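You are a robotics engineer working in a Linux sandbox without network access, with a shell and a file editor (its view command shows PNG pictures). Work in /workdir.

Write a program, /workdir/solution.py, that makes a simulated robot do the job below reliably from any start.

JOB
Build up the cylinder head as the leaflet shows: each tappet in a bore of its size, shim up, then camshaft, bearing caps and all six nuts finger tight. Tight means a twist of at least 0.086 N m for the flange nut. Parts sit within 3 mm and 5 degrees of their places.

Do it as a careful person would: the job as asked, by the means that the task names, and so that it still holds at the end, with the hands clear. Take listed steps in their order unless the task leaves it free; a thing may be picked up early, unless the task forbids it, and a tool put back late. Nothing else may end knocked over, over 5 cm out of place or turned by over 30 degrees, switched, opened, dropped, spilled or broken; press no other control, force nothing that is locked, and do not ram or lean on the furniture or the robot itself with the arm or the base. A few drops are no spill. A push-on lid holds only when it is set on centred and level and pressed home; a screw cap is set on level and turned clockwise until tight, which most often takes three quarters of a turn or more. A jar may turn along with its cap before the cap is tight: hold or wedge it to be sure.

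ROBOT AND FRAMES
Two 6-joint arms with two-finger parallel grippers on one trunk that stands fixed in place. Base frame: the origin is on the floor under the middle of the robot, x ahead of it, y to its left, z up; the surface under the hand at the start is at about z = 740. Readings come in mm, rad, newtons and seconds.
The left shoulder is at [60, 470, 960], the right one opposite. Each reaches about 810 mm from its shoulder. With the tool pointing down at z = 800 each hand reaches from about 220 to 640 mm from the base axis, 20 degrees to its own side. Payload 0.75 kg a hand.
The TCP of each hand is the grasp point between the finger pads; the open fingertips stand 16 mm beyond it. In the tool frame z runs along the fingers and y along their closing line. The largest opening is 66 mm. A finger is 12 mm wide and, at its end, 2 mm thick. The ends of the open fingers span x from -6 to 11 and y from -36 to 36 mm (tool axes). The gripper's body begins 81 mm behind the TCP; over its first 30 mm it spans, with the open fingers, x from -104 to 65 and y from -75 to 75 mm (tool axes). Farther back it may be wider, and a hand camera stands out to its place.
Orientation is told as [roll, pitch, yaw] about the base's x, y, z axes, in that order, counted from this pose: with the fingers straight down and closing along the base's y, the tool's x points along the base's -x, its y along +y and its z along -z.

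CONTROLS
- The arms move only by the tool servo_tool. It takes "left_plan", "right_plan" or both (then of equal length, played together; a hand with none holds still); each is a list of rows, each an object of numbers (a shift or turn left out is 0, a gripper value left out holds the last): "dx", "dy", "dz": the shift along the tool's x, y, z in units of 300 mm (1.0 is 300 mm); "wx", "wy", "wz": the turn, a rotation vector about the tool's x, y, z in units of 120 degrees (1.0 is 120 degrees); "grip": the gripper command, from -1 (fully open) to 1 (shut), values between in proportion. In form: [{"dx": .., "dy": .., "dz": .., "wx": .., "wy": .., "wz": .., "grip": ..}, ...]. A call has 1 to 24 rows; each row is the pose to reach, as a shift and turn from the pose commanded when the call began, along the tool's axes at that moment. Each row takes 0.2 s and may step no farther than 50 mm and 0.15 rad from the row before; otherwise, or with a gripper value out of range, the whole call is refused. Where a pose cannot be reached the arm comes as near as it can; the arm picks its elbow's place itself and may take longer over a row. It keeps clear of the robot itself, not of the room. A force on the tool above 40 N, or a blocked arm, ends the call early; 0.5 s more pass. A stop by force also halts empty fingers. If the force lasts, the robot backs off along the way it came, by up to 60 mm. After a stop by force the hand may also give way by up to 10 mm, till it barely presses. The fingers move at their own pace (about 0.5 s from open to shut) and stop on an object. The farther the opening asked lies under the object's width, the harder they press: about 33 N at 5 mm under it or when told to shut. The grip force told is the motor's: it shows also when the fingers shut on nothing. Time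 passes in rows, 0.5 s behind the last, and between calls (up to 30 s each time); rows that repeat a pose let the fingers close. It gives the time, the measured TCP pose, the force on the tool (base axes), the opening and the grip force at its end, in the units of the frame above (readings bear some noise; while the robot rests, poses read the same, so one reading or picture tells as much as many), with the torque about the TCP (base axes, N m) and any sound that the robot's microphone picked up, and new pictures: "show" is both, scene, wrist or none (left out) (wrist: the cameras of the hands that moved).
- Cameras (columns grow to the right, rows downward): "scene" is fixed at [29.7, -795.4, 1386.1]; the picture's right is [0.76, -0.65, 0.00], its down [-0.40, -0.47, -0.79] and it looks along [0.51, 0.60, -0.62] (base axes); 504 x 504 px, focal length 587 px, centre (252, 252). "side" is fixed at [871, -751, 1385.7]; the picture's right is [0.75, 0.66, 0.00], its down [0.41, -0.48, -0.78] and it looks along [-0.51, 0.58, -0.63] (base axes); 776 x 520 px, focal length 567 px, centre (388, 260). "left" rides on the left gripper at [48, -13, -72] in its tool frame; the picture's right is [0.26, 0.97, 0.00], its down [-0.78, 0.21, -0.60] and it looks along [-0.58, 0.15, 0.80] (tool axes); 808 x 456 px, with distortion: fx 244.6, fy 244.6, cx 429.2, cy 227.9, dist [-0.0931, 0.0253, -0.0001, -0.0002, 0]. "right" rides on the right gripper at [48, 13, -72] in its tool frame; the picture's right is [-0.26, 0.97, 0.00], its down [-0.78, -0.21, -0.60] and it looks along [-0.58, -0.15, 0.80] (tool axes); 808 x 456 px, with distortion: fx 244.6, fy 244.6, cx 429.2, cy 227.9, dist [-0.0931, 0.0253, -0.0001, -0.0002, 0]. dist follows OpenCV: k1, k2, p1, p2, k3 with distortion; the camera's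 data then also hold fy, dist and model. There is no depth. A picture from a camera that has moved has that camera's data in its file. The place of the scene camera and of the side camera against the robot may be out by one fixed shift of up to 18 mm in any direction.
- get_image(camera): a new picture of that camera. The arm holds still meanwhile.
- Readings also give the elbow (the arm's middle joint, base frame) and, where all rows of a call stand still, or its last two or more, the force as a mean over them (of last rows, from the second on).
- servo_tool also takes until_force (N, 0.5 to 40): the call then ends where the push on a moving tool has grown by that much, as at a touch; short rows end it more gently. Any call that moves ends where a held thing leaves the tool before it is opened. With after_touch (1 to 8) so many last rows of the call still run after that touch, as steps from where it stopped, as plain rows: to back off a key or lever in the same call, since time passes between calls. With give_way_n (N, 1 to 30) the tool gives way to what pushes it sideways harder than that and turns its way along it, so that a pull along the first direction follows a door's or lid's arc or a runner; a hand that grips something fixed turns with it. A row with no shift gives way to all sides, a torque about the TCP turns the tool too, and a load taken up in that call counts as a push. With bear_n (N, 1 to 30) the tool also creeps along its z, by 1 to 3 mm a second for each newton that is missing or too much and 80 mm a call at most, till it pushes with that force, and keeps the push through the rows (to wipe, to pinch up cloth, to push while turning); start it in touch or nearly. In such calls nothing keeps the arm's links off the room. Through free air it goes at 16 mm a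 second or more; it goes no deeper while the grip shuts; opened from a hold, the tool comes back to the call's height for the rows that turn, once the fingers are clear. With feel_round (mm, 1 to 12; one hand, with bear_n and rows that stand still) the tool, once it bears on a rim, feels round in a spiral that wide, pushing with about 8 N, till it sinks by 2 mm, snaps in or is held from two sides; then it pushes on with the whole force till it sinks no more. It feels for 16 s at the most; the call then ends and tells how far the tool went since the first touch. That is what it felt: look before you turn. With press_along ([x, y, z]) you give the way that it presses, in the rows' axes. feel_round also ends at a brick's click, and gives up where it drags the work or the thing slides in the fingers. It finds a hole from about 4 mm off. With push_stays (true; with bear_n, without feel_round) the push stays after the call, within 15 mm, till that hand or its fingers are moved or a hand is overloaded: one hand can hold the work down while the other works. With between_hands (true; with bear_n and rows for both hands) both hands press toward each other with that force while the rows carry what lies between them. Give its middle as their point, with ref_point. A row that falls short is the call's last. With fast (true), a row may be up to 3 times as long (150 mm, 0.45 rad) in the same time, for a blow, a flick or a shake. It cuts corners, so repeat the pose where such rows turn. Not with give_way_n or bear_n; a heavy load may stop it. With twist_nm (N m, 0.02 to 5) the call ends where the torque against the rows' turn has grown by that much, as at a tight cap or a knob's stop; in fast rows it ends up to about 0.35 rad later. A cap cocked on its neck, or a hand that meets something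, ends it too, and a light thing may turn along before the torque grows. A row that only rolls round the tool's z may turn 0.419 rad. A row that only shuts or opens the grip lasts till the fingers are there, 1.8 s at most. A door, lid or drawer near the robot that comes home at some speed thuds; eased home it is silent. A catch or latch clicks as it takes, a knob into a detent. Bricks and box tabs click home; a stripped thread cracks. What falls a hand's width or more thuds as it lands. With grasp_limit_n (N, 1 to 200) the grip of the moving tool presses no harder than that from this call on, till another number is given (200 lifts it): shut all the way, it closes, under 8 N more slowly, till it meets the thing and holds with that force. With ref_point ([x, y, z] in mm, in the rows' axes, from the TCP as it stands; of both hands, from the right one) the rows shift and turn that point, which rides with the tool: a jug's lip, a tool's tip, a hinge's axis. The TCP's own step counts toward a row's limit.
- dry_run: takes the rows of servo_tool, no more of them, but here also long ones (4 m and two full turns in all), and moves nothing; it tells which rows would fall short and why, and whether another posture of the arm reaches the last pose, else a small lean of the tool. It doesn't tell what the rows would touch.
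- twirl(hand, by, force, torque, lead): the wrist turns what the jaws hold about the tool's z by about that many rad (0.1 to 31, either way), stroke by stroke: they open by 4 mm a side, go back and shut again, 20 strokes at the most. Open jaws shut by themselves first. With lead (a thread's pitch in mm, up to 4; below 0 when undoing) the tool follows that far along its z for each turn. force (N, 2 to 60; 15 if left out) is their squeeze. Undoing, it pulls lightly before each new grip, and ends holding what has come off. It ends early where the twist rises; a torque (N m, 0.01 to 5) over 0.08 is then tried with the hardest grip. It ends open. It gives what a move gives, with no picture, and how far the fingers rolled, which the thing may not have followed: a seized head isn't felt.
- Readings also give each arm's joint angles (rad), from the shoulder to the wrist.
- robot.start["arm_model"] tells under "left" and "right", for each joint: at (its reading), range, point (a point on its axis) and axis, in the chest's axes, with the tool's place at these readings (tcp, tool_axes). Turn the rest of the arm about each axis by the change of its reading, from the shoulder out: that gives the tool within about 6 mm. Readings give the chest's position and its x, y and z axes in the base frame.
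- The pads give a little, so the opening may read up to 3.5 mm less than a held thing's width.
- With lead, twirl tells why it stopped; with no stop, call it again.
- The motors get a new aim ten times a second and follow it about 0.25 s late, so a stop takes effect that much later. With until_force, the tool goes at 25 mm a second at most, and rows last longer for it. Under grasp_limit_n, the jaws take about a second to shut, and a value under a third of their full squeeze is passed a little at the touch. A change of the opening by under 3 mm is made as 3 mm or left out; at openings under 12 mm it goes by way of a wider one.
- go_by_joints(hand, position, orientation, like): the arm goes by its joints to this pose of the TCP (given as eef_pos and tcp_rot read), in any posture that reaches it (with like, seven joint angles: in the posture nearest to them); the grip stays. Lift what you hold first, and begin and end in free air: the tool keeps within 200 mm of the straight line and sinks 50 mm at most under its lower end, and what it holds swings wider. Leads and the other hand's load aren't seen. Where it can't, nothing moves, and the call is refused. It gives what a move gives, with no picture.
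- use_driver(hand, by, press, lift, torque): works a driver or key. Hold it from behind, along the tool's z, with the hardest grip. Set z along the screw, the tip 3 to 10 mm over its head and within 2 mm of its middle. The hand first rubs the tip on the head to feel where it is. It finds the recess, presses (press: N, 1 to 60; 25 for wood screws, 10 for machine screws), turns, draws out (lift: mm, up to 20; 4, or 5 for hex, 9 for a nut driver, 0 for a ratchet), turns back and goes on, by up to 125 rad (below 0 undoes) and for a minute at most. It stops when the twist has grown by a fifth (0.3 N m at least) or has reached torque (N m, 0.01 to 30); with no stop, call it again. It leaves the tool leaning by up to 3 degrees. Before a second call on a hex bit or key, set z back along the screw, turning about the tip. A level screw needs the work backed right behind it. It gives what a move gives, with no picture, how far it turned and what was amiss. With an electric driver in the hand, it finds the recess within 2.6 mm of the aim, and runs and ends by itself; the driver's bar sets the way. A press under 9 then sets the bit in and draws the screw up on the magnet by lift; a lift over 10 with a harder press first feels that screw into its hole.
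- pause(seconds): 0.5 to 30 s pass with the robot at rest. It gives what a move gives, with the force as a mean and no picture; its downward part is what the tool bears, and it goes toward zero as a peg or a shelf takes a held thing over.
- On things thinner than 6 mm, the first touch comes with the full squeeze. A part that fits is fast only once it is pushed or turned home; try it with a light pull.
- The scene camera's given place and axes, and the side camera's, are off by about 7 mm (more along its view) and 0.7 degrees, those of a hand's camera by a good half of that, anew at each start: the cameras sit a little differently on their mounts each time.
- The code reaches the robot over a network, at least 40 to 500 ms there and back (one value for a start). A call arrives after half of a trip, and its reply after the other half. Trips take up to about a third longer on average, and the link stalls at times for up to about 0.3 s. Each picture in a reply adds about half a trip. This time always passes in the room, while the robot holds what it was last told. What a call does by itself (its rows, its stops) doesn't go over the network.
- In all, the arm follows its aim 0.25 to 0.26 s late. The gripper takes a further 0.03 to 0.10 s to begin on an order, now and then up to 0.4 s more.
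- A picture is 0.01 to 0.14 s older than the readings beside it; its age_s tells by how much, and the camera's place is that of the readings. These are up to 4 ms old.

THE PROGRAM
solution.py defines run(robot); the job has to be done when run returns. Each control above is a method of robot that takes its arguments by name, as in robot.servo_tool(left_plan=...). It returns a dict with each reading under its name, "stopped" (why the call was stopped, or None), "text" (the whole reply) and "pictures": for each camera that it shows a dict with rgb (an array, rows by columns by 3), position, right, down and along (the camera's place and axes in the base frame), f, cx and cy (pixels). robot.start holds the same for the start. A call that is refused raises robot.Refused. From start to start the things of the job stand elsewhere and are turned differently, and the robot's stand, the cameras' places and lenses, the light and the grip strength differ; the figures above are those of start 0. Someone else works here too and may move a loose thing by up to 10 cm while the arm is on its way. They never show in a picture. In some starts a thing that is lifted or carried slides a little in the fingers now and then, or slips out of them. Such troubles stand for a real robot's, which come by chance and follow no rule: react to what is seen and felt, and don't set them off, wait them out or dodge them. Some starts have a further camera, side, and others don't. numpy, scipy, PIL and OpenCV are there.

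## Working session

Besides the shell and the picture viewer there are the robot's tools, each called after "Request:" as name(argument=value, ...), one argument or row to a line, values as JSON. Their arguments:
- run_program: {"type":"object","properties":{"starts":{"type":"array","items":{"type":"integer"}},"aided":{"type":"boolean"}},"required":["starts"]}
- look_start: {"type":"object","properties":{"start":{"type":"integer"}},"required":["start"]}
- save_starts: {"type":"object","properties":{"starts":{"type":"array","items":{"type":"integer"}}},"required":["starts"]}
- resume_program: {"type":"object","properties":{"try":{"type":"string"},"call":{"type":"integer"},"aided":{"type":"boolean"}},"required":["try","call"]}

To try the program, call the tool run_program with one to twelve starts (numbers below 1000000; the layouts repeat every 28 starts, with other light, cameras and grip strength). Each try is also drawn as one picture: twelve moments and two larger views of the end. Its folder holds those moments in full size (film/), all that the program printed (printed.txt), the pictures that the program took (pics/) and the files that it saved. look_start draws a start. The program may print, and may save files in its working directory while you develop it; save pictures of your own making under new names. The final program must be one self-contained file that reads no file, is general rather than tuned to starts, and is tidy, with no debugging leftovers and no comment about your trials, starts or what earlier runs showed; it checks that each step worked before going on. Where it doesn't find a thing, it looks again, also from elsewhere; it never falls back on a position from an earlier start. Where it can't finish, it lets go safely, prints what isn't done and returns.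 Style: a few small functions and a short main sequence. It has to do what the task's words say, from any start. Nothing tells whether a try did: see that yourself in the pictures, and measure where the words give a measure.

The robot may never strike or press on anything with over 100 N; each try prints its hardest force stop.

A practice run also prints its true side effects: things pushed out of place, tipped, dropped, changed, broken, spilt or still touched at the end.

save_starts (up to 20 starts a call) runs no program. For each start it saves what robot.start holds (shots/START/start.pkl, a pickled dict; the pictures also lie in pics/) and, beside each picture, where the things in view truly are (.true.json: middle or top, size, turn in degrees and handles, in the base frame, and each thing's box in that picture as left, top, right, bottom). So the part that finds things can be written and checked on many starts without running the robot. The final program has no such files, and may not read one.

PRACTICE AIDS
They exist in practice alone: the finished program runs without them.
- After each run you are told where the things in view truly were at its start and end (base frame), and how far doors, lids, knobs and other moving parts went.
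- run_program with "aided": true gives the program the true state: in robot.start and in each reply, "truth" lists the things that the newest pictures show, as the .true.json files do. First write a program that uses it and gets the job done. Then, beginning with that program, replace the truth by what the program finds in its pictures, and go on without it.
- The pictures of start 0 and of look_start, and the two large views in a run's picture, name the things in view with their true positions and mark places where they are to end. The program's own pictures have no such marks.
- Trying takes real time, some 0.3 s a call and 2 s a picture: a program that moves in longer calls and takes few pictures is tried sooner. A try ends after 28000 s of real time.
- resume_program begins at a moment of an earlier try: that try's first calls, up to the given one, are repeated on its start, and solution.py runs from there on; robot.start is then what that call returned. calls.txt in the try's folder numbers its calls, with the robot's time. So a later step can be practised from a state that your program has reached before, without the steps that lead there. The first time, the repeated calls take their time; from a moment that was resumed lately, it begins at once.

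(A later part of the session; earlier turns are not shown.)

View /workdir/tmp/a.png

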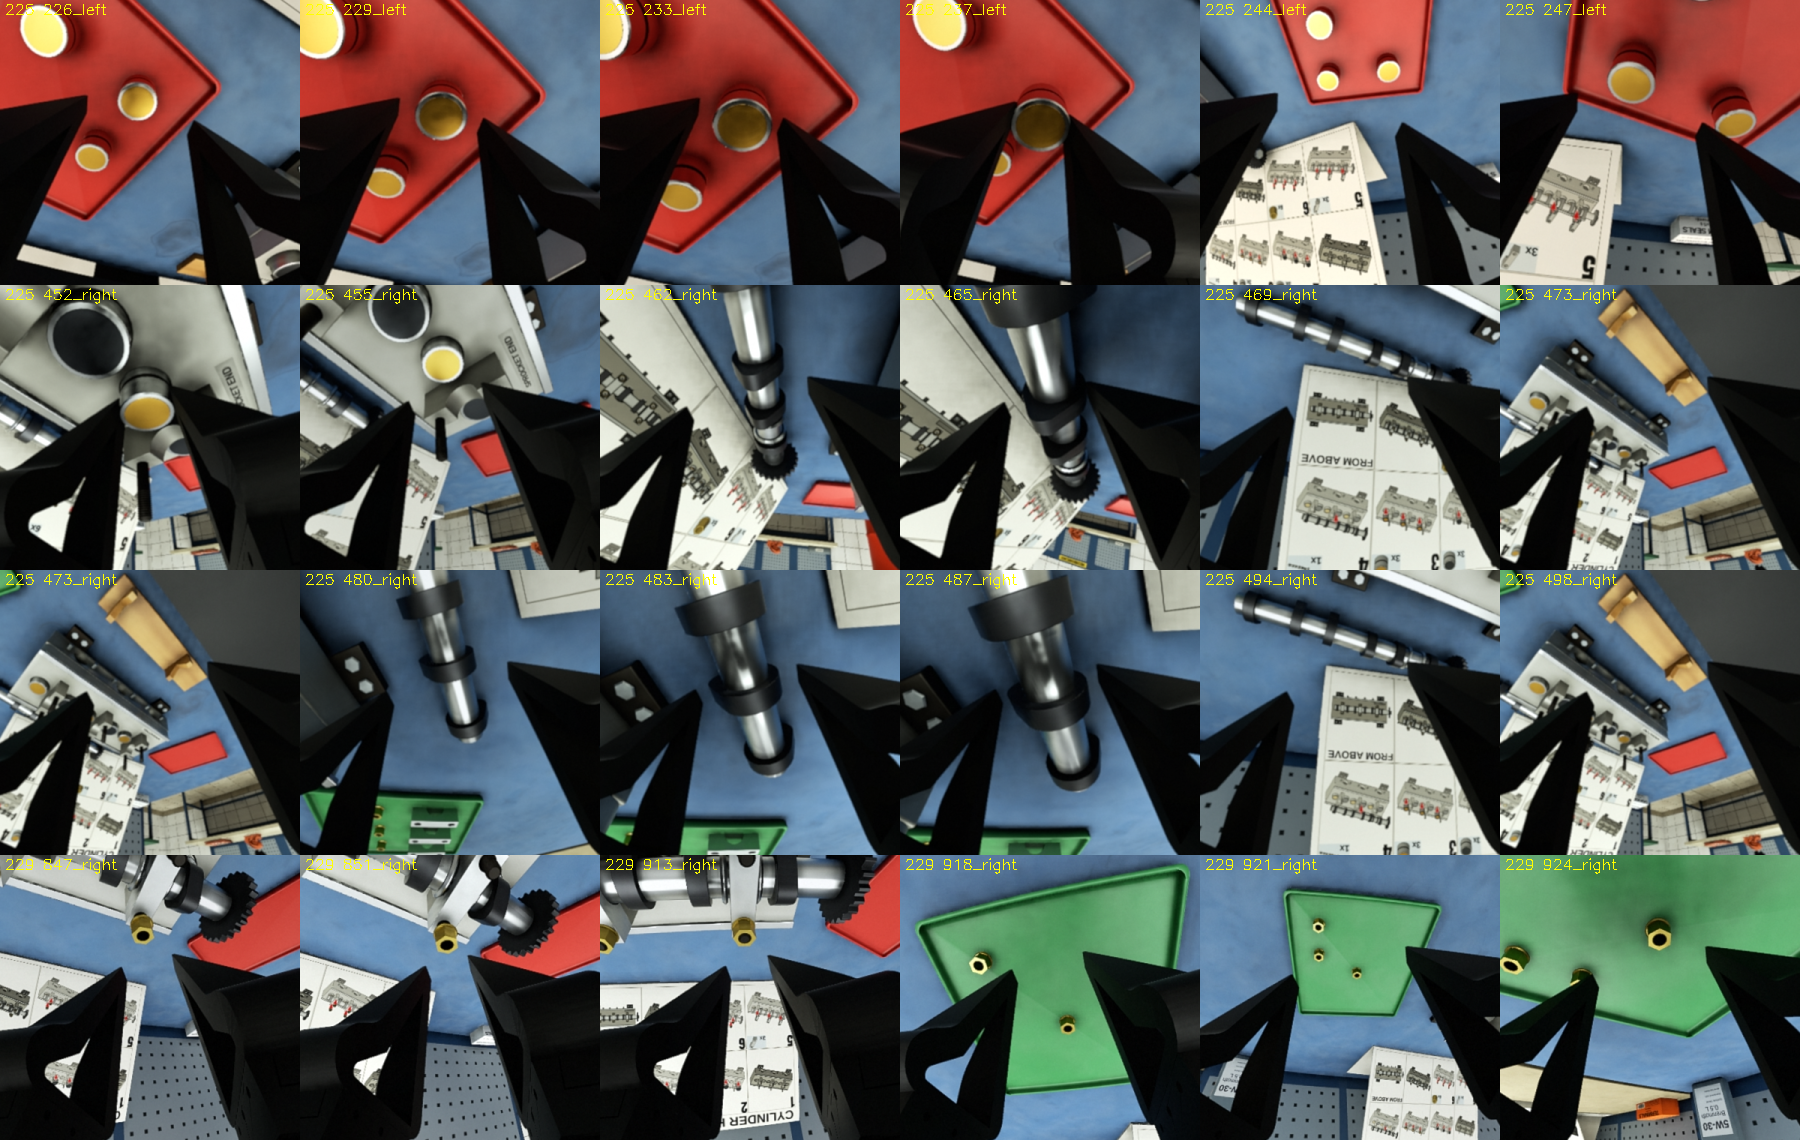

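View /workdir/tmp/z.png

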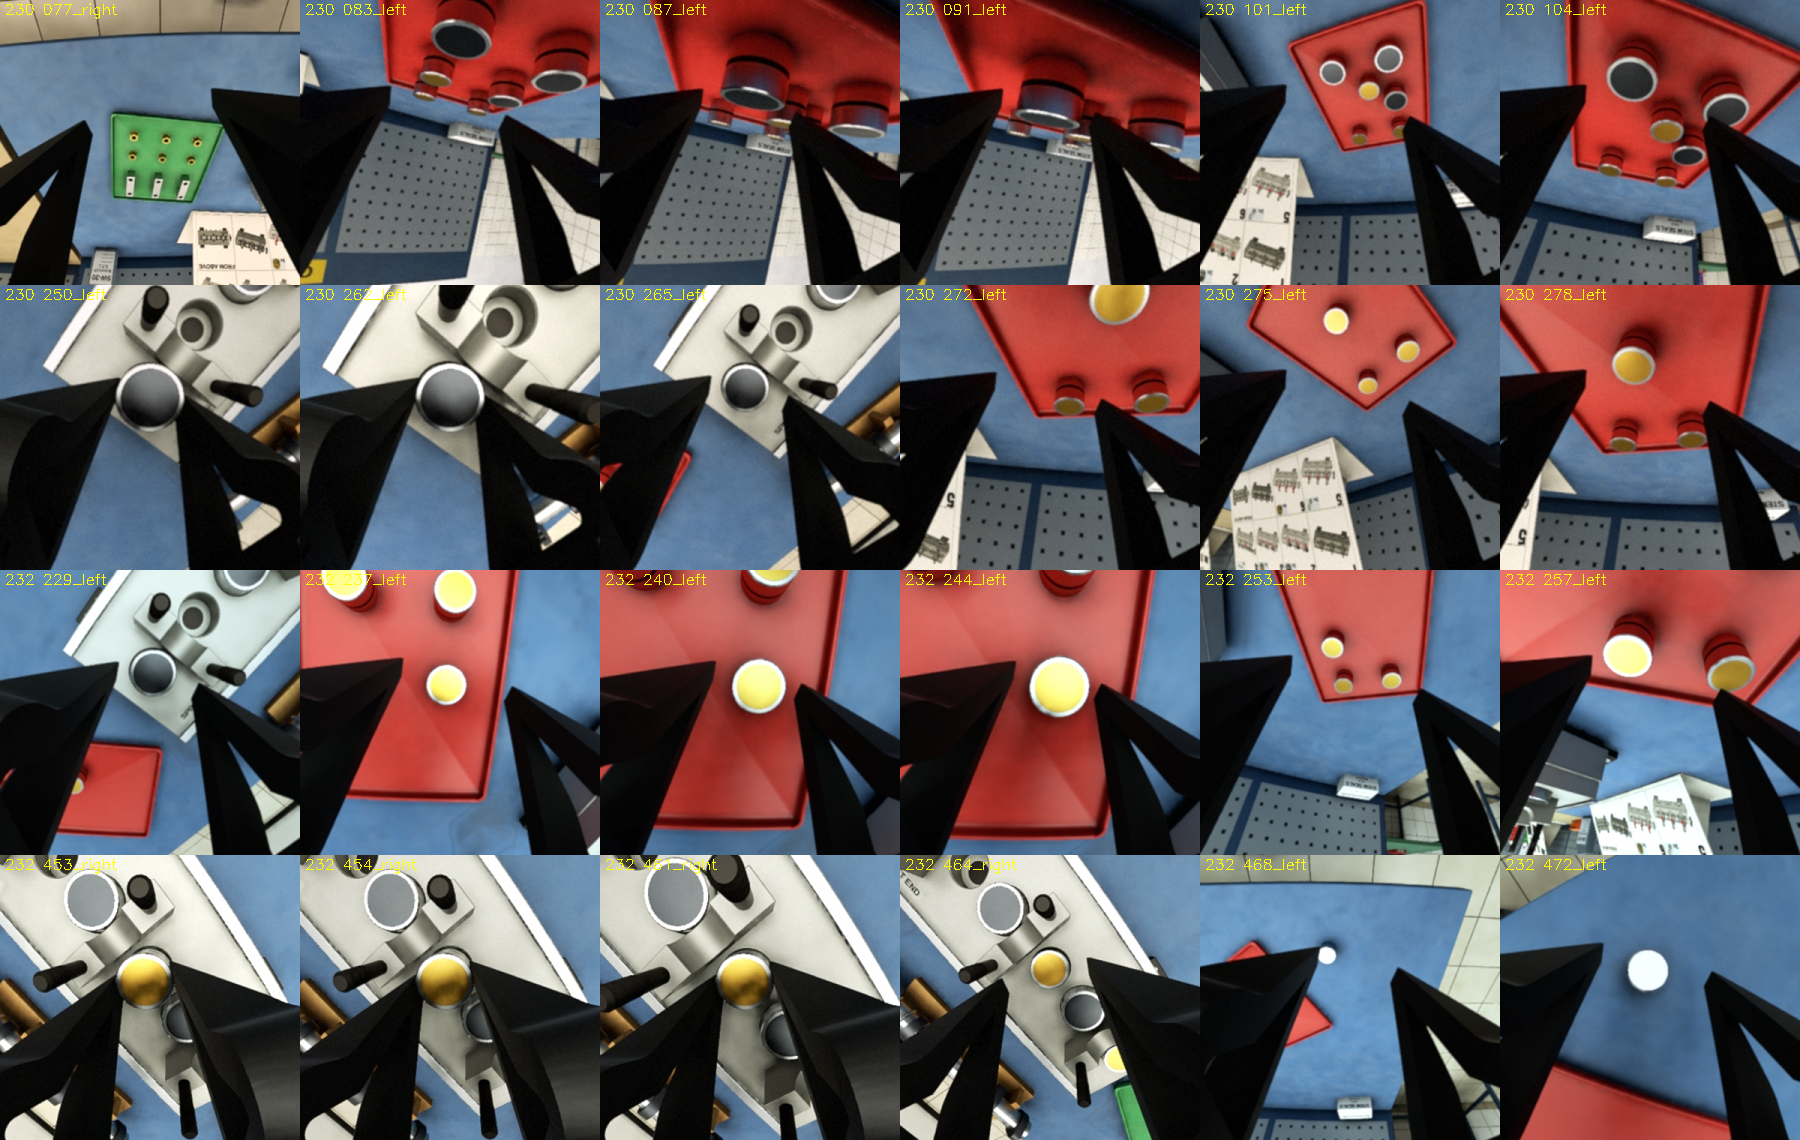

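```bash
cd /workdir && cat > tmp/c.py <<'E'
import glob,os,sys,cv2,numpy as np
run,a,b=sys.argv[1],int(sys.argv[2]),int(sys.argv[3])
fs=sorted((int(os.path.basename(f).split('_')[0]),f) for f in glob.glob('/workdir/runs/%s/pics/*.png'%run) if 'left' in f or 'right' in f)
ims=[]
for n,f in fs:
    if a<=n<=b:
        im=cv2.imread(f)[40:420,230:630];im=cv2.resize(im,(260,247),interpolation=cv2.INTER_AREA)
        cv2.putText(im,os.path.basename(f)[:-4],(4,14),0,.5,(0,255,255));ims.append(im)
while len(ims)%6: ims.append(ims[0]*0)
cv2.imwrite('/workdir/tmp/z.png',np.vstack([np.hstack(ims[i:i+6]) for i in range(0,len(ims),6)]))
E
python3 tmp/c.py 056_start232 253 335; cat src/3_vision.py | sed -n 1,205p; sed -n 1,113p src/5_parts.py
```

```text
# ---------------------------------------------------------------- vision

STANDING, SEATED = [0.004, 0.004, 0.2, 8, 8, 2], [0.03, 0.03, 0.1, 3, 3, 5]
LOOSE, FALLEN, IN_HAND = [0.1, 0.1, 0.1, 6, 6, 6], [0.1, 0.1, 0.2, 8, 8, 3], [0.02, 0.04, 0.02, 2, 0.7, 2]


def sampled(image, pixels):
    return cv2.remap(image, pixels.astype(np.float32), None, cv2.INTER_LINEAR, borderMode=cv2.BORDER_REPLICATE)


class View:
    """A picture with its camera's pose and the things (shape, pose) that may block its sight."""

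    def __init__(self, picture, camera, blinds=()):
        self.rgb, self.camera, self.blinds = picture["rgb"], camera, list(blinds)
        self.focal = np.array([picture["f"], picture.get("fy", picture["f"])])
        self.centre = np.array([picture["cx"], picture["cy"]]) - 0.5
        self.lens = picture.get("dist", np.zeros(5))
        self.size = np.array(self.rgb.shape[1::-1])
        self.cache, self.at_hand = {}, False

    def pixels(self, points):
        """Where points of the base frame appear; far outside if they are out of sight."""
        local = carried(inverse(self.camera), points)
        flat = local[..., :2] / np.maximum(local[..., 2:], 1)
        square = (flat ** 2).sum(-1, keepdims=True)
        flat = flat * (1 + square * (self.lens[0] + square * self.lens[1]))
        return np.where((local[..., 2:] > 15) & (square < 4.4), flat * self.focal + self.centre, -99)

    def grey(self, colour):
        if colour not in self.cache:
            self.cache[colour] = cv2.GaussianBlur(colour(self.rgb.astype(np.float32)), (0, 0), 0.6)
        return self.cache[colour]

    def slopes(self, colour, blur):
        """The way in which the picture gets brighter, with strong edges all counted alike."""
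        if (colour, blur) not in self.cache:
            grey = cv2.GaussianBlur(self.grey(colour), (0, 0), blur)
            slopes = np.dstack([cv2.Sobel(grey, -1, 1, 0), cv2.Sobel(grey, -1, 0, 1)]) * (blur / 3.2)
            slopes /= length(slopes)[..., None] + 25
            self.cache[colour, blur] = np.pad(slopes[1:-1, 1:-1], ((1, 1), (1, 1), (0, 0)))
        return self.cache[colour, blur]

    def shows(self, points, own=None):
        """Which points are in the picture and not behind anything but their own shape."""
        pixels = self.pixels(points)
        seen = ((pixels > 3) & (pixels < self.size - 4)).all(1)
        for shape, frame in self.blinds:
            local = carried(inverse(frame), np.r_[points[seen], self.camera[None, :3, 3]])
            if shape is not own and np.all((local.max(0) > shape.low) & (local.min(0) < shape.high)):
                seen[seen] = ~shape.hides(local[:-1], local[-1], 0.5)
        return seen

    def is_bare(self, spot):
        """Whether the top round this point is in sight and shows no edge."""
        patch = spot + np.mgrid[-45:46:2, -45:46:2, :1].reshape(3, -1).T
        if not self.shows(patch[::9]).all():
            return False
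        return length(sampled(self.slopes(brightness, 1.5), self.pixels(patch)[None])).max() < 0.3

    def is_warm(self, shape, frame):
        """Whether the picture is redder than blue where this thing would be."""
        pixels = self.pixels(carried(frame, (shape.skin + shape.middle) / 2))
        red, _, blue = sampled(self.rgb, pixels[None])[0].sum(0)
        return red > 1.1 * blue

    def edges(self, shape, frame, blind=True):
        """The visible samples: points, pixels, the way to the brighter side, and whether that is known."""
        eye = carried(inverse(frame), self.camera[:3, 3])
        rows = shape.samples(eye)
        rays = unit(eye - rows[:, :3])
        facing = (rays * rows[:, 9:12]).sum(1)
        mirrored = (2 * facing[:, None] * rows[:, 9:12] - rays) @ frame[2, :3]
        dull = (np.abs(rows[:, 12]) == SHINY) & (mirrored < 0.08)
        rows[dull, 12] = 0
        keen = shape.dull and (self.at_hand or shape.dull is not shape.colour and abs(frame[2, 2]) < 0.5)
        rows = rows[(facing > 0.08) & (~dull | bool(keen))]
        if shape.colour is not not_black:
            rows = rows[~shape.hides(rows[:, :3], eye)]
        if blind:
            rows = rows[self.shows(carried(frame, rows[:, :3]), shape)]
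        pixels, along, inward = (self.pixels(carried(frame, rows[:, :3] + 0.1 * step))
                                 for step in (0, rows[:, 3:6], rows[:, 6:9]))
        normals = unit((along - pixels)[:, ::-1] * [-1, 1])
        flipped = ((inward - pixels) * normals).sum(1) * np.where(rows[:, 12] < 0, -1, 1) < 0
        return rows[:, :3], pixels, np.where(flipped[:, None], -normals, normals), rows[:, 12] != 0


def seek(grey, pixels, normals, signed, reach):
    """How far along its normal each sample's edge lies in the picture, and how strong it is."""
    steps = np.arange(-reach - 1, reach + 1.01, 0.5)
    profile = 0
    for aside in (-1, 0, 1):
        spots = (pixels + aside * normals[:, ::-1] * [-1, 1])[:, None] + steps[:, None] * normals[:, None]
        profile += sampled(grey, spots) / 3
    rise = profile[:, 2:] - profile[:, :-2]
    rise = np.where(signed[:, None], rise, np.abs(rise))
    before, middle, after, steps = rise[:, :-2], rise[:, 1:-1], rise[:, 2:], steps[2:-2]
    peaks = (middle >= after) & (middle > before) & (middle > 4)
    merit = peaks * np.sqrt(np.abs(middle)) * np.exp(-0.7 * (steps / reach) ** 2)
    top = np.arange(len(pixels)), merit.argmax(1)
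    bend = np.minimum(before[top] - 2 * middle[top] + after[top], -1e-6)
    return steps[top[1]] + np.clip((before[top] - after[top]) / bend, -1, 1) / 4, middle[top] * peaks[top]


class Match(namedtuple("Match", "count share frame grade")):
    """How many of a shape's visible samples, and what share of them, lie on edges in this pose.

    The grade also weighs how strong these edges are and how exactly they are met.
    """

    @property
    def score(self):
        return self.count * self.share

    @property
    def evidence(self):
        """By how many the count exceeds what chance would give."""
        return self.count * (1 - 0.35 / max(self.share, 0.01))


def best(matches):
    return max(matches, key=lambda match: match.score)


def fit(sights, guess, spread, reaches=(6, 4, 3, 2, 2), pivot=np.eye(4)):
    """Moves a pose till the edges lie on those of the pictures; sights are pairs (view, shape).

    spread tells how far it may turn about and shift along the pivot's axes, which ride with the shape.
    A seventh unknown takes up how far blur lets all bright faces bleed into the dark.
    """
    start, drift, stiffness = guess @ pivot, np.zeros(7), np.diag(0.5 / np.square([*spread, 0.15]))
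    for reach in reaches:
        frames = start @ [from_six(drift[:6] + way) for way in np.eye(7, 6, -1) * 1e-4] @ inverse(pivot)
        rows = []
        for view, shape in sights:
            points, pixels, normals, signed = view.edges(shape, frames[0])
            if len(points) < 8:
                return Match(0, 0.0, guess, -np.inf)
            found = seek(view.grey(shape.colour), pixels, normals, signed, reach)
            if shape.dull:
                found = np.where(signed, found, seek(view.grey(shape.dull), pixels, normals, signed, reach))
            rates = ((view.pixels(carried(frames[1:], points)) - pixels) * normals).sum(2) * 1e4
            rows.append(np.r_[found, rates, [signed]])
        (gaps, strength), rates = np.split(np.hstack(rows), [2])
        step = np.zeros(7)
        for _ in range(6):
            trusted = rates * np.minimum(strength / 20, 1) / (1 + ((gaps - step @ rates) * 4 / reach) ** 2)
            step = np.linalg.solve(trusted @ rates.T + stiffness, trusted @ gaps - stiffness @ drift)
        drift[:6] += step[:6]
    gaps = gaps - step @ rates
    found, grades = (strength > 6) & (np.abs(gaps) < 1), strength / (strength + 25) * np.exp(-2 * gaps ** 2)
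    frame = from_six(to_six(start @ from_six(drift[:6]) @ inverse(pivot)))
    return Match(found.sum(), found.mean(), frame, (grades - 0.2).sum())


def sweep(view, shape, frames, span, step, spread, tries):
    """Shifts these poses over a level grid and fits the shape where it matches best; the best comes first."""
    ticks = np.arange(-span, span + 0.1, step)
    grid = np.stack(np.meshgrid(ticks, ticks, [0]), -1)[:, :, 0]
    pitch = step * view.focal[0] / length(frames[0][:3, 3] - view.camera[:3, 3])
    slopes, merits = view.slopes(shape.colour, round(np.clip(0.6 * pitch, 1, 3), 1)), []
    for frame in frames:
        points, _, normals, signed = view.edges(shape, frame, blind=False)
        chosen = np.flatnonzero(signed)[::1 + signed.sum() // 64]
        merit = np.zeros(grid.shape[:2])
        for point, normal in zip(carried(frame, points[chosen]), normals[chosen]):
            rise = sampled(slopes, view.pixels(point + grid)) @ normal
            merit += rise * np.abs(rise) / len(chosen)
        merits.append(merit)
    merit, which = np.max(merits, axis=0), np.argmax(merits, axis=0)
    peaks = np.argwhere((merit >= cv2.dilate(merit, np.ones((5, 5)))) & (merit > 0))
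    peaks = sorted(map(tuple, peaks), key=lambda peak: -merit[peak])[:tries]
    reaches = (int(1.5 * pitch) + 3, 4, 3, 2, 2)
    guesses = [shift(grid[peak]) @ frames[which[peak]] for peak in peaks] or frames[:1]
    matches = [fit([(view, shape)], guess, spread, reaches, pose(guess[:3, :3].T, shape.middle)) for guess in guesses]
    return sorted(matches, key=lambda match: -match.score)


def refind(view, shape, guesses, spread, unlikely=()):
    """Finds a thing close to one of the guesses; a tipped or an unlikely pose has to match clearly better."""
    pivot = pose(guesses[0][:3, :3].T, shape.middle)
    plain = best([fit([(view, shape)], guess, spread, pivot=pivot) for guess in guesses]
                 + sweep(view, shape, guesses, 9, 1.5, spread, 2))
    if plain.share > 0.85:
        return plain
    tips = [turn(tilt * DEG * turn(way * DEG * Z)[:3, 0]) for tilt in (0, 10, 20, 30) for way in range(0, 360, 30)]
    other = best([fit([(view, shape)], guess, spread, pivot=pivot) for guess in unlikely]
                 + sweep(view, shape, guesses[0] @ pivot @ tips[11:] @ inverse(pivot), 12, 1.5, LOOSE, 4))
    return other if other.score > 1.25 * plain.score else plain


def find_in_hand(view, shape, guess, spread, pivot):
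    """Finds a part that may have slid between the pads, or turned about their closing line (the pivot's y)."""
    plain = best(fit([(view, shape)], guess, spread, reaches, pivot)
                 for reaches in ((2, 2, 2), (4, 3, 2, 2), (8, 5, 3, 2)))
    turns = [turn(angle * DEG * Y) for angle in range(-48, 49, 4)]
    rough = sweep(view, shape, guess @ pivot @ turns @ inverse(pivot), 10.5, 1.5, LOOSE, 4)[0]
    slip = from_six(to_six(inverse(guess @ pivot) @ rough.frame @ pivot) * [0, 1, 0, 1, 0, 1])
    slid = fit([(view, shape)], guess @ pivot @ slip @ inverse(pivot), spread, pivot=pivot)
    return slid if slid.score > 1.15 * plain.score else plain

# ---------------------------------------------------------------- parts

BALANCED_LOBE, CAMSHAFT_WEIGHT = LOBES[3], 13.0
UPRIGHT, ON_SIDE, ON_END, OVER = np.eye(4), turn(90 * DEG * Y), turn(90 * DEG * X), turn(180 * DEG * X)

Hold = namedtuple("Hold", "tool width cost weight", defaults=[0.0])
Rest = namedtuple("Rest", "frame yaws step")
Seat = namedtuple("Seat", "kind frame turns", defaults=[spins(1)])


class Kind(namedtuple("Kind", "name shape spins holds rolls rests faint entry aim leeway", defaults=[[]] * 6)):
    """A sort of part.

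    spins: the turns that leave it as it is; holds: the ways to take it; rolls: more, to turn it over or to drag it;
    rests: the ways it can lie, the usual one first; faint: the grade that other things reach in its place.
    The rest are heights over its seat: where it enters its guide, where it is to be let go, and by how much
    it may fall short of that.
    """


class Part:
    """A part; one that was found after a loss is doubtful until the fingers have closed on it."""

    def __init__(self, kind, frame, doubtful=False):
        self.kind, self.frame, self.doubtful = kind, frame, doubtful
        self.seat, self.moves, self.rolled = None, 0, False

    @property
    def middle(self):
        return carried(self.frame, self.kind.shape.middle)

    @property
    def fallen(self):
        return self.rolled or self.kind is not CAMSHAFT and bool(lean(self.frame) > 35 * DEG)

    @property
    def rollings(self):
        """The poses into which it may have rolled, if it is the camshaft."""
        return [self.frame @ turn(roll * DEG * X) for roll in range(20, 360, 20) if self.kind is CAMSHAFT]

    def spread(self, usual):
        return LOOSE if self.kind is CAMSHAFT else FALLEN if usual is STANDING and lean(self.frame) > 4 * DEG else usual


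def pinches(width, lowest, azimuth=0.0, middle=0.0, cost=0.0, step=5):
    """Holds from above at all tilts, with the fingertips that far over the part's foot."""
    holds = []
    for tilt in np.arange(-40, 71, step):
        tool = shift(middle) @ pointing(azimuth, tilt * DEG) @ shift(-PAD)
        tool = raised(tool, lowest - carried(tool, [[7.8, 0, FINGERTIP], [-1.5, 0, FINGERTIP]])[:, 2].min())
        holds.append(Hold(tool, width, cost + abs(tilt) / 200 + max(abs(tilt) - 20, 0) / 50))
    return holds


def rolls(width, point, closing, cost=0.0):
    """Holds on a point of a part from all round a closing line, which is the y of that pose."""
    return [Hold(shift(point) @ closing @ pointing(0, tilt * DEG) @ shift(-PAD), width, cost)
            for tilt in range(0, 360, 10)]


def lobe_holds(along, nose, tilts, share=0.0):
    """Holds on a lobe that bear this share of the camshaft; with its nose slanting away from the hand it would slip."""
    holds = []
    for roll, azimuth, tilt in itertools.product(range(-180, 180, 10), (0, np.pi), tilts):
        askew = (roll - nose - 90) * DEG
        ahead, behind = np.maximum(np.array([16.3, -16.3]) * np.cos(askew) + 7, 16.4)
        depth = np.clip(16.3 * np.sin(askew) + 2, 3.5, 7)
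        lobe = shift(along * X) @ turn(roll * DEG * X) @ shift([0, (ahead - behind) / 2, -depth])
        if not 0.4 < np.sin(askew) < 0.7:
            holds.append(Hold(lobe @ pointing(azimuth, tilt * DEG) @ shift(-PAD), ahead + behind,
                              abs(tilt) / 75 + abs(np.sin(2 * askew)) / 2.5, share * CAMSHAFT_WEIGHT))
    return holds


def rest(height, turned, yaws, step):
    """The part turned so and lifted till it just lies on a top; it is sought at these yaws, in steps of so many mm."""
    return Rest(shift(height * Z) @ turned, np.radians(yaws), step)


def tappet(name, radius):
    holds = pinches(2 * radius, 16) + pinches(2 * radius, 21, cost=0.6)
    rests = [rest(0, UPRIGHT, [0], 3), rest(27, OVER, [0], 3), rest(radius, ON_SIDE, range(0, 360, 12), 3)]
    return Kind(name, tappet_shape(radius), spins(72), holds,
                rolls(2 * radius, 13.5 * Z, UPRIGHT) + rolls(27, 13.5 * Z, ON_END)[:1], rests, 4, BORE_DEPTH, 8, 3.5)


LARGE, SMALL = tappet("large tappet", 16.5), tappet("small tappet", 14)
CAMSHAFT = Kind("camshaft", camshaft_shape(), spins(1), lobe_holds(*BALANCED_LOBE, range(-35, 36, 5), 1),
                [Hold(backed(hold.tool, 2), hold.width, hold.cost + 1)
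                 for lobe in LOBES for hold in lobe_holds(*lobe, np.linspace(-35, 35, 5))],
                [rest(height, UPRIGHT, range(0, 180, 4), 6) for height in (38, 21)], -np.inf, 14, 1.5, 10)
END_HOLDS = [[hold for hold in lobe_holds(*lobe, range(-most, most + 1, 5), share) if hold.tool[0, 2] * lobe[0] < -30]
             for lobe, most, share in ((LOBES[-1], 30, 0.6), (LOBES[0], 45, 0.4))]
CAP = Kind("bearing cap", cap_shape(), spins(2),
           sum((pinches(15.8, 10, np.pi / 2, -back * Y, back / 100) for back in (0, 12, 24)), []),
           rolls(62, 10 * Z, UPRIGHT, 0.3) + rolls(15.8, [0, 20, 10], turn(90 * DEG * Z)),
           [rest(0, UPRIGHT, range(0, 180, 12), 3.5), rest(20, OVER, range(0, 180, 12), 3.5),
            rest(7.9, ON_SIDE, range(0, 360, 12), 3.5), rest(31.85, ON_END, range(0, 180, 15), 3.5)], 15, 32.4, 2, 26)
NUT = Kind("flange nut", nut_shape(), spins(6), pinches(13, 3.8, SIXTH / 2),
           rolls(13, 7 * Z, turn(SIXTH / 2 * Z)) + rolls(14, 7 * Z, UPRIGHT) + rolls(12, 6 * Z, ON_END)[:6],
           [rest(0, UPRIGHT, [0, 20, 40], 2), rest(12, OVER, [0], 2)]
           + [rest(7.2, ON_SIDE @ spin, range(0, 360, 20), 2.5) for spin in spins(24)[:4]], 4.5, 12.4, 7, 3.7)
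KINDS = LARGE, SMALL, CAMSHAFT, CAP, NUT
CRADLE = Kind("cradle", cradle_shape(), spins(1), pinches(55, -7, 0, -23 * X) + pinches(55, -7, np.pi, -23 * X))

CAMSHAFT_SEAT = Seat(CAMSHAFT, shift(SADDLE_TOP * Z), [turn(roll * DEG * X) for roll in (0, 120, -120)])
SEATS = ([Seat(LARGE, shift([saddle + BORE_SIDE, 0, -BORE_DEPTH])) for saddle in SADDLES]
         + [Seat(SMALL, shift([saddle - BORE_SIDE, 0, -BORE_DEPTH])) for saddle in SADDLES]
         + [CAMSHAFT_SEAT]
         + [Seat(CAP, shift([saddle, 0, SADDLE_TOP])) for saddle in SADDLES]
         + [Seat(NUT, shift([saddle, way * STUD_SIDE, SADDLE_TOP + 20]), spins(36)[:6])
            for way in (-1, 1) for saddle in SADDLES])
```

View /workdir/tmp/z.png

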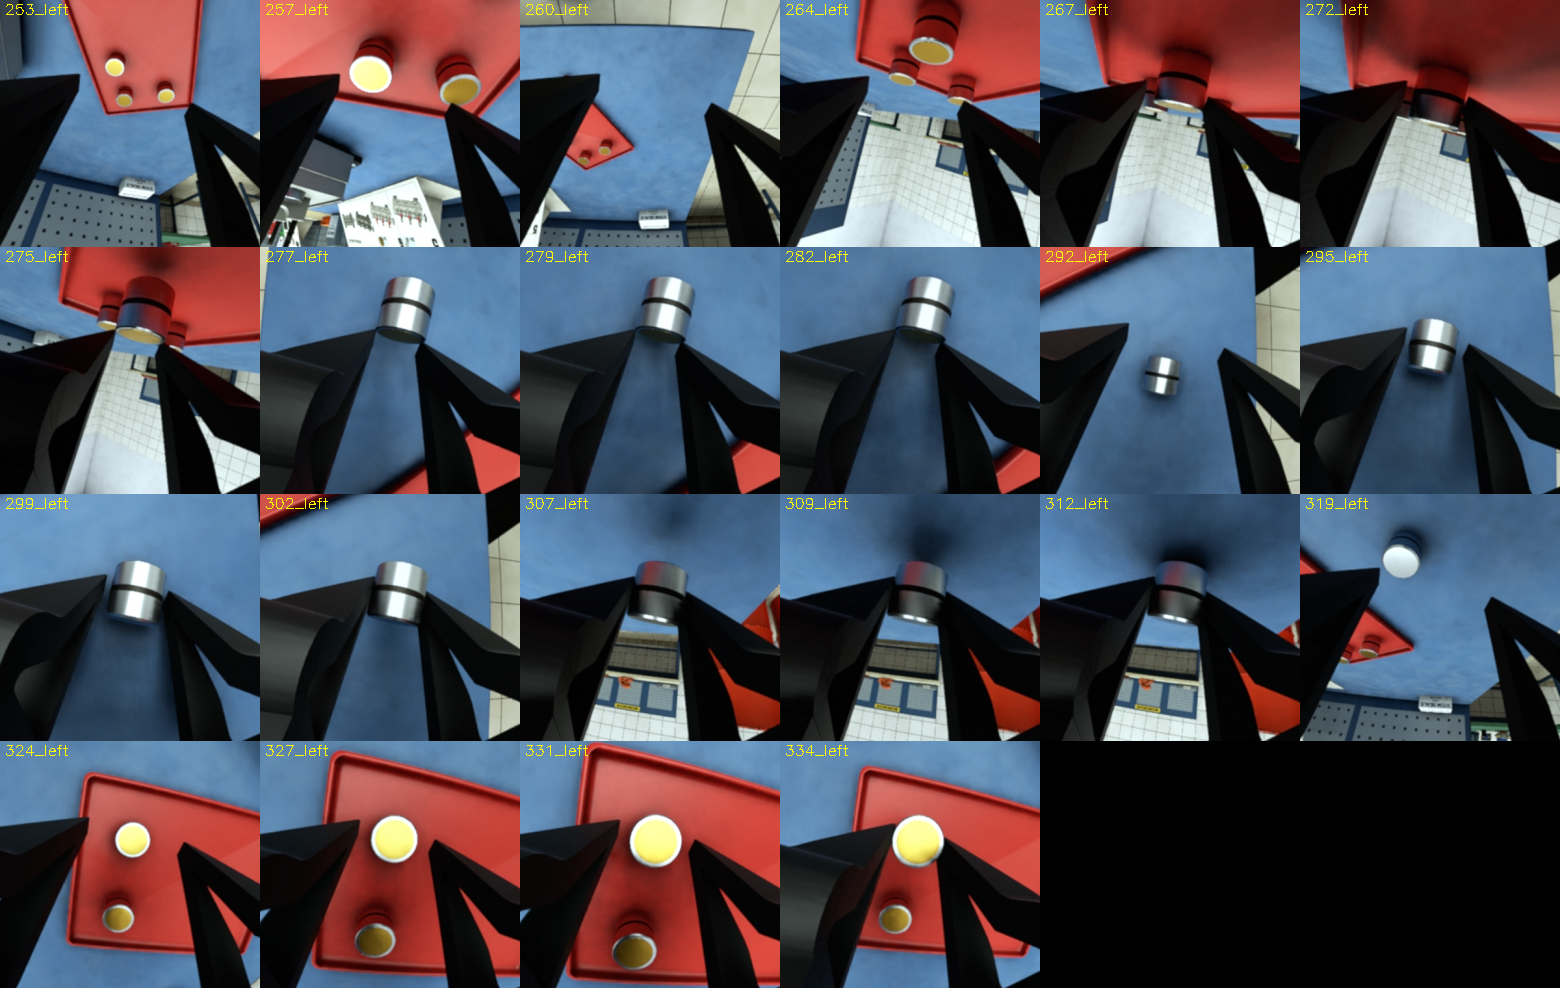

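```bash
cd /workdir && python3 tmp/c.py 056_start232 468 610; sed -n 1,200p src/2_shapes.py; sed -n 278,305p src/7_job.py
```

```text
# ---------------------------------------------------------------- models

def brightness(rgb):
    return rgb @ np.float32([0.45, 0.45, 0.1])


def whiteness(rgb):
    """Measured partly by ratios, so that steel shows its edges whatever it mirrors."""
    return 0.7 * rgb.min(2) + 25 * np.log(rgb.min(2) + 10)


def warmth(rgb):
    """High for brass, also where it is dark or glares, and low for all that is round it."""
    red, blue = rgb[..., 0], rgb[..., 2]
    return (red - 0.6 * blue + np.minimum(brightness(rgb), 1.5 * (red - blue))) / 2


def shade(rgb):
    return 16 * np.sqrt(rgb.max(2))


def not_black(rgb):
    return np.minimum(rgb.max(2), 130)


SHINY = 2


class Shape:
    """The edges that a thing shows in a picture, and the solids that it is made of.

    An edge sample holds: point, tangent, way into its face, the face's normal, and
    whether that face is brighter (1), darker (-1) or either (0) than what lies beyond.
    Times SHINY, this holds only while the metal mirrors the ceiling. Faces that mirror
    the bench are sought in the dull colour, if at all: in the hand, or on brass that lies on its side.
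    """

    def __init__(self, colour=brightness, dull=None):
        self.colour, self.dull = colour, dull
        self.edges, self.outlines, self.blocks, self.rods, self.pits = [], [], [], [], []
        self.low, self.high = np.full(3, np.inf), np.full(3, -np.inf)

    def line(self, start, end, inward, normal, sign, count):
        start, end = np.array(start, float), np.array(end, float)
        for part in (np.arange(count) + 0.5) / count:
            self.edges.append(np.r_[start + part * (end - start), unit(end - start), inward, normal, sign])

    def face(self, corners, pitch):
        """A flat of metal whose corners run anticlockwise."""
        sides = np.stack([corners, np.roll(corners, -1, 0)], 1)
        normal = unit(np.cross(sides[:, 0], sides[:, 1]).sum(0))
        for start, end in sides:
            inward, count = np.cross(normal, unit(end - start)), round(length(end - start) / pitch)
            self.line(start, end, inward, normal, SHINY, count)

    def ring(self, centre, radius, sign, count, axis=Z):
        first = np.cross(Y, axis)
        for angle in np.arange(count) * 2 * np.pi / count:
            out = first * np.cos(angle) + np.cross(axis, first) * np.sin(angle)
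            self.edges.append(np.r_[centre + radius * out, np.cross(axis, out), -out, axis, sign])

    def band(self, low, high, radius, sign, count):
        for out, along in spins(count)[:, :3, :2].transpose(0, 2, 1):
            normal = unit(out - 0.15 * Z * (sign < 0))
            for height, inward in ((low, Z), (high, -Z)):
                self.edges.append(np.r_[radius * out + height * Z, along, inward, normal, sign])

    def box(self, corner, opposite):
        low, high = np.minimum(corner, opposite), np.maximum(corner, opposite)
        self.blocks.append((np.r_[np.eye(3), -np.eye(3)], np.r_[high, -low]))
        self.low, self.high = np.minimum(self.low, low), np.maximum(self.high, high)

    def rod(self, start, end, radius, sign=0, counts=None, corners=()):
        """A cylinder, or a prism with these corners; counts tells how many samples its sides and its two ends get."""
        start, end = np.array(start, float), np.array(end, float)
        self.rods.append((start, end, radius))
        girth = radius * (1 - unit(end - start))
        self.low, self.high = np.minimum(self.low, start - girth), np.maximum(self.high, end + girth)
        if counts:
            self.outlines.append((start, end, radius, sign, counts, corners))

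    @property
    def middle(self):
        return (self.low + self.high) / 2

    def skin(self):
        """Points on the box that encloses the thing."""
        ticks = [np.linspace(low, high, 2 + int((high - low) / 20)) for low, high in zip(self.low, self.high)]
        return np.array(list(itertools.product(*ticks)))

    def samples(self, eye):
        rows = [np.reshape(self.edges, (-1, 13))]
        for start, end, radius, sign, counts, corners in self.outlines:
            axis = unit(end - start)
            along = (eye - start) @ axis
            across = eye - start - along * axis
            front = unit(across)
            side = np.cross(axis, front)
            limit = np.arccos(min(radius / (length(across) + 1e-6), 1))
            parts = (np.arange(counts[0])[:, None] + 0.5) / max(counts[0], 1)
            for way in (-1, 1):
                out = front * np.cos(limit) + way * side * np.sin(limit)
                rows.append(np.c_[start + parts * (end - start) + max(corners, key=out.dot, default=radius * out),
                                  np.tile(np.r_[axis, -out, front, sign], (counts[0], 1))])
            for centre, count, inward in ((start, counts[1], axis), (end, counts[2], -axis)):
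                parts = (2 * np.arange(count)[:, None] + 1) / max(count, 1) - 1
                facing = (eye - centre) @ inward < 0
                angles = np.pi + parts * (np.pi - limit) if facing else parts * limit
                out = front * np.cos(angles) + side * np.sin(angles)
                rows.append(np.c_[centre + radius * out, np.cross(axis, out), -out if facing else 0 * out + inward,
                                  np.tile(np.r_[unit(eye - centre), sign], (count, 1))])
        return np.vstack(rows)

    def hides(self, points, eye, margin=-0.3):
        """Which points the solids hide from the eye."""
        rays = eye - points + 1e-9
        hidden, sunk = np.zeros((2, len(points)), bool)
        for centre, radius in self.pits:
            rise = (centre[2] - points[:, 2]) / rays[:, 2]
            inside = (length((points - centre)[:, :2]) < radius + 0.1) & (rise > 1e-4)
            hidden |= inside & (length((points + rise[:, None] * rays - centre)[:, :2]) > radius - 1)
            sunk |= inside
        for index, (normals, limits) in enumerate(self.blocks):
            speed = rays @ normals.T
            cross = (limits + margin - points @ normals.T) / speed
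            enter, leave = np.where(speed < 0, cross, 0).max(1), np.where(speed > 0, cross, 1).min(1)
            hidden |= (leave > np.maximum(enter, 0)) & ~(sunk & (index == 0))
        for start, end, radius in self.rods:
            axis = unit(end - start)
            along, speed = (points - start) @ axis, rays @ axis
            ends = np.array([-margin - along, length(end - start) + margin - along]) / speed
            enter, leave = np.maximum(ends.min(0), 0), np.minimum(ends.max(0), 1)
            off, drift = points - start - along[:, None] * axis, rays - speed[:, None] * axis
            closest = np.clip(-(off * drift).sum(1) / ((drift ** 2).sum(1) + 1e-9), enter, leave)
            hidden |= (leave > enter) & (length(off + closest[:, None] * drift) < radius + margin)
        return hidden

    def distance(self, points):
        """How far each point lies from the solids."""
        gaps = [length(np.maximum(points @ normals.T - limits, 0)) for normals, limits in self.blocks]
        for start, end, radius in self.rods:
            axis = unit(end - start)
            along = (points - start) @ axis
            across = length(points - start - along[..., None] * axis) - radius
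            gaps.append(np.hypot(np.maximum(across, 0), np.maximum(np.maximum(-along, along - length(end - start)), 0)))
        return np.min(gaps, axis=0)


BENCH, PLATE, DECK = 740.0, 751.0, 814.0
SADDLES, STUD_SIDE, BORE_SIDE = (-92.0, 0.0, 92.0), 23.0, 26.1
SADDLE_TOP, STUD_TOP, BORE_DEPTH = 28.9, 61.3, 15.3
LOBES = list(zip([saddle + way * BORE_SIDE for saddle in SADDLES for way in (-1, 1)], (0, 120, 120, -120, -120, 0)))
FINGERTIP = 16.8


def head_shape():
    """Origin in the middle of the deck, x towards the sprocket end."""
    shape = Shape()
    shape.box([-146.3, -59.6, BENCH - DECK], [146.3, 59.6, 0])
    for way in (-1, 1):
        shape.line([way * 146.3, -50, 0], [way * 146.3, 50, 0], -way * X, Z, 1, 20)
        shape.line([-146.3, way * 59.6, 4.3], [146.3, way * 59.6, 4.3], -way * Y, Z, 1, 40)
        shape.box([-146.3, way * 52.6, 0], [146.3, way * 59.6, 4.3])
        for along in (-119.1, -101.1, 101.1, 119.1):
            shape.ring(np.array([along, way * 74, -58.7]), 4.9, 1, 6)
    for saddle in SADDLES:
        for along, radius in ((saddle + BORE_SIDE, 17.0), (saddle - BORE_SIDE, 14.55)):
            shape.ring(along * X, radius, -1, 32)
            shape.ring(along * X - BORE_DEPTH * Z, 8.4, -1, 16)
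            shape.pits.append((along * X, radius))
        shape.box([saddle - 8, -31.7, 0], [saddle + 8, 31.7, SADDLE_TOP - 12.2])
        for way in (-1, 1):
            face, end, top = saddle + way * 7.75, way * 31.7, SADDLE_TOP
            shape.box([saddle - 8, way * 9.8, 0], [saddle + 8, end, top])
            shape.rod([saddle, way * STUD_SIDE, top], [saddle, way * STUD_SIDE, STUD_TOP], 3.65, -1, (8, 4, 6))
            shape.line([face, -31.7, 0], [face, 31.7, 0], Z, way * X, -1, 12)
            shape.line([saddle - 7, end, 0], [saddle + 7, end, 0], Z, way * Y, -1, 4)
            shape.line([saddle - 7, end, top], [saddle + 7, end, top], -Z, way * Y, -1, 4)
            shape.line([saddle - 7, way * 12.2, top], [saddle + 7, way * 12.2, top], way * Y, Z, 1, 4)
            for side in (-1, 1):
                shape.line([face, side * 12.2, top], [face, side * 31.7, top], -Z, way * X, -1, 5)
                shape.line([face, side * 31.7, 0], [face, side * 31.7, top], -side * Y, way * X, 0, 5)
    return shape


def finger_shape(opening):
    """Both fingers in the tool frame; each is a wedge that widens away from its tip."""
    shape = Shape(not_black)
    shape.low, shape.high = np.array([-30, -80, -90]), np.array([30, 80, FINGERTIP])
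    for way in (-1, 1):
        inner = opening / 2 + 0.15
        tip = np.array([0, way * inner, FINGERTIP])
        far, near = np.array([-0.36, way * 0.099, -1]), np.array([0.21, way * 0.412, -1])
        shape.line(tip + 7.1 * X, tip - 0.8 * X, -Z, -Z, -1, 8)
        shape.line(tip - 1.53 * X + far, tip - 1.53 * X + 50 * far, X, X - Z, -1, 24)
        corner = tip + [7.8, way * 2.88, 0]
        shape.line(corner + near, corner + 33 * near, -X, -X - Z, -1, 24)
        normals = unit(np.array([Z, [1, 0, 0.21], [-1, 0, 0.36], [0, -way, -0.099], [0, way, 0.412]]))
        if by_head:
            self.find_drift(arm, view)
        part.frame, view.at_hand = arm.tool @ inverse(arm.grasp), True
        match = find_in_hand(view, part.kind.shape, part.frame, part.spread(IN_HAND), arm.grasp @ shift(PAD))
        trace("in hand", match[:2], deviation(arm.hold.tool @ shift(PAD), inverse(match.frame) @ arm.tool @ shift(PAD)), "w", arm.opening, "lean", np.degrees(lean(match.frame)), versus(part)) #D
        keep("hand", view, arm, self, part=part, match=match) #D
        if match.share > 0.3 and match.count > 30 and not part.rolled:
            part.frame, arm.grasp = match.frame, inverse(match.frame) @ arm.tool
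        return carried(inverse(arm.drift), part.frame[:3, 3])

    def check_load(self, by_head=False):
        """Two hands have to agree how far along the camshaft is; a part that has slid in one hand needs a new plan."""
        places = [self.find_load(arm, by_head) for arm in self.holders]
        trace("PLACES", *places) if places[1:] else None #D
        for arm, place in zip(self.holders, places):
            arm.drift = shift((place - np.mean(places, 0)) * Y) @ arm.drift
            if not places[1:] and np.any(apart(arm.hold.tool @ shift(PAD), arm.grasp @ shift(PAD)) > [7 * DEG, 4]):
                arm.hold = arm.hold._replace(tool=arm.grasp)
                raise Surprise(f"the {arm.load.kind.name} has slid in the fingers")

    def inspect(self, arm, part, home):
        """Finds a part that was let go; gives how far over its home it sits, or infinity if it is not in line."""
        view = self.look(arm)
        self.find_drift(arm, view)
        match = fit([(view, part.kind.shape)], arm.drift @ home, STANDING, (2, 2, 2))
        if match.share < 0.9 or part.kind not in (LARGE, SMALL):
            match = refind(view, part.kind.shape, [part.frame, arm.drift @ home], part.spread(SEATED), part.rollings)
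        ray, aside = unit(match.frame[:3, 3] - view.camera[:3, 3]), (arm.drift @ home - match.frame)[:2, 3]
```

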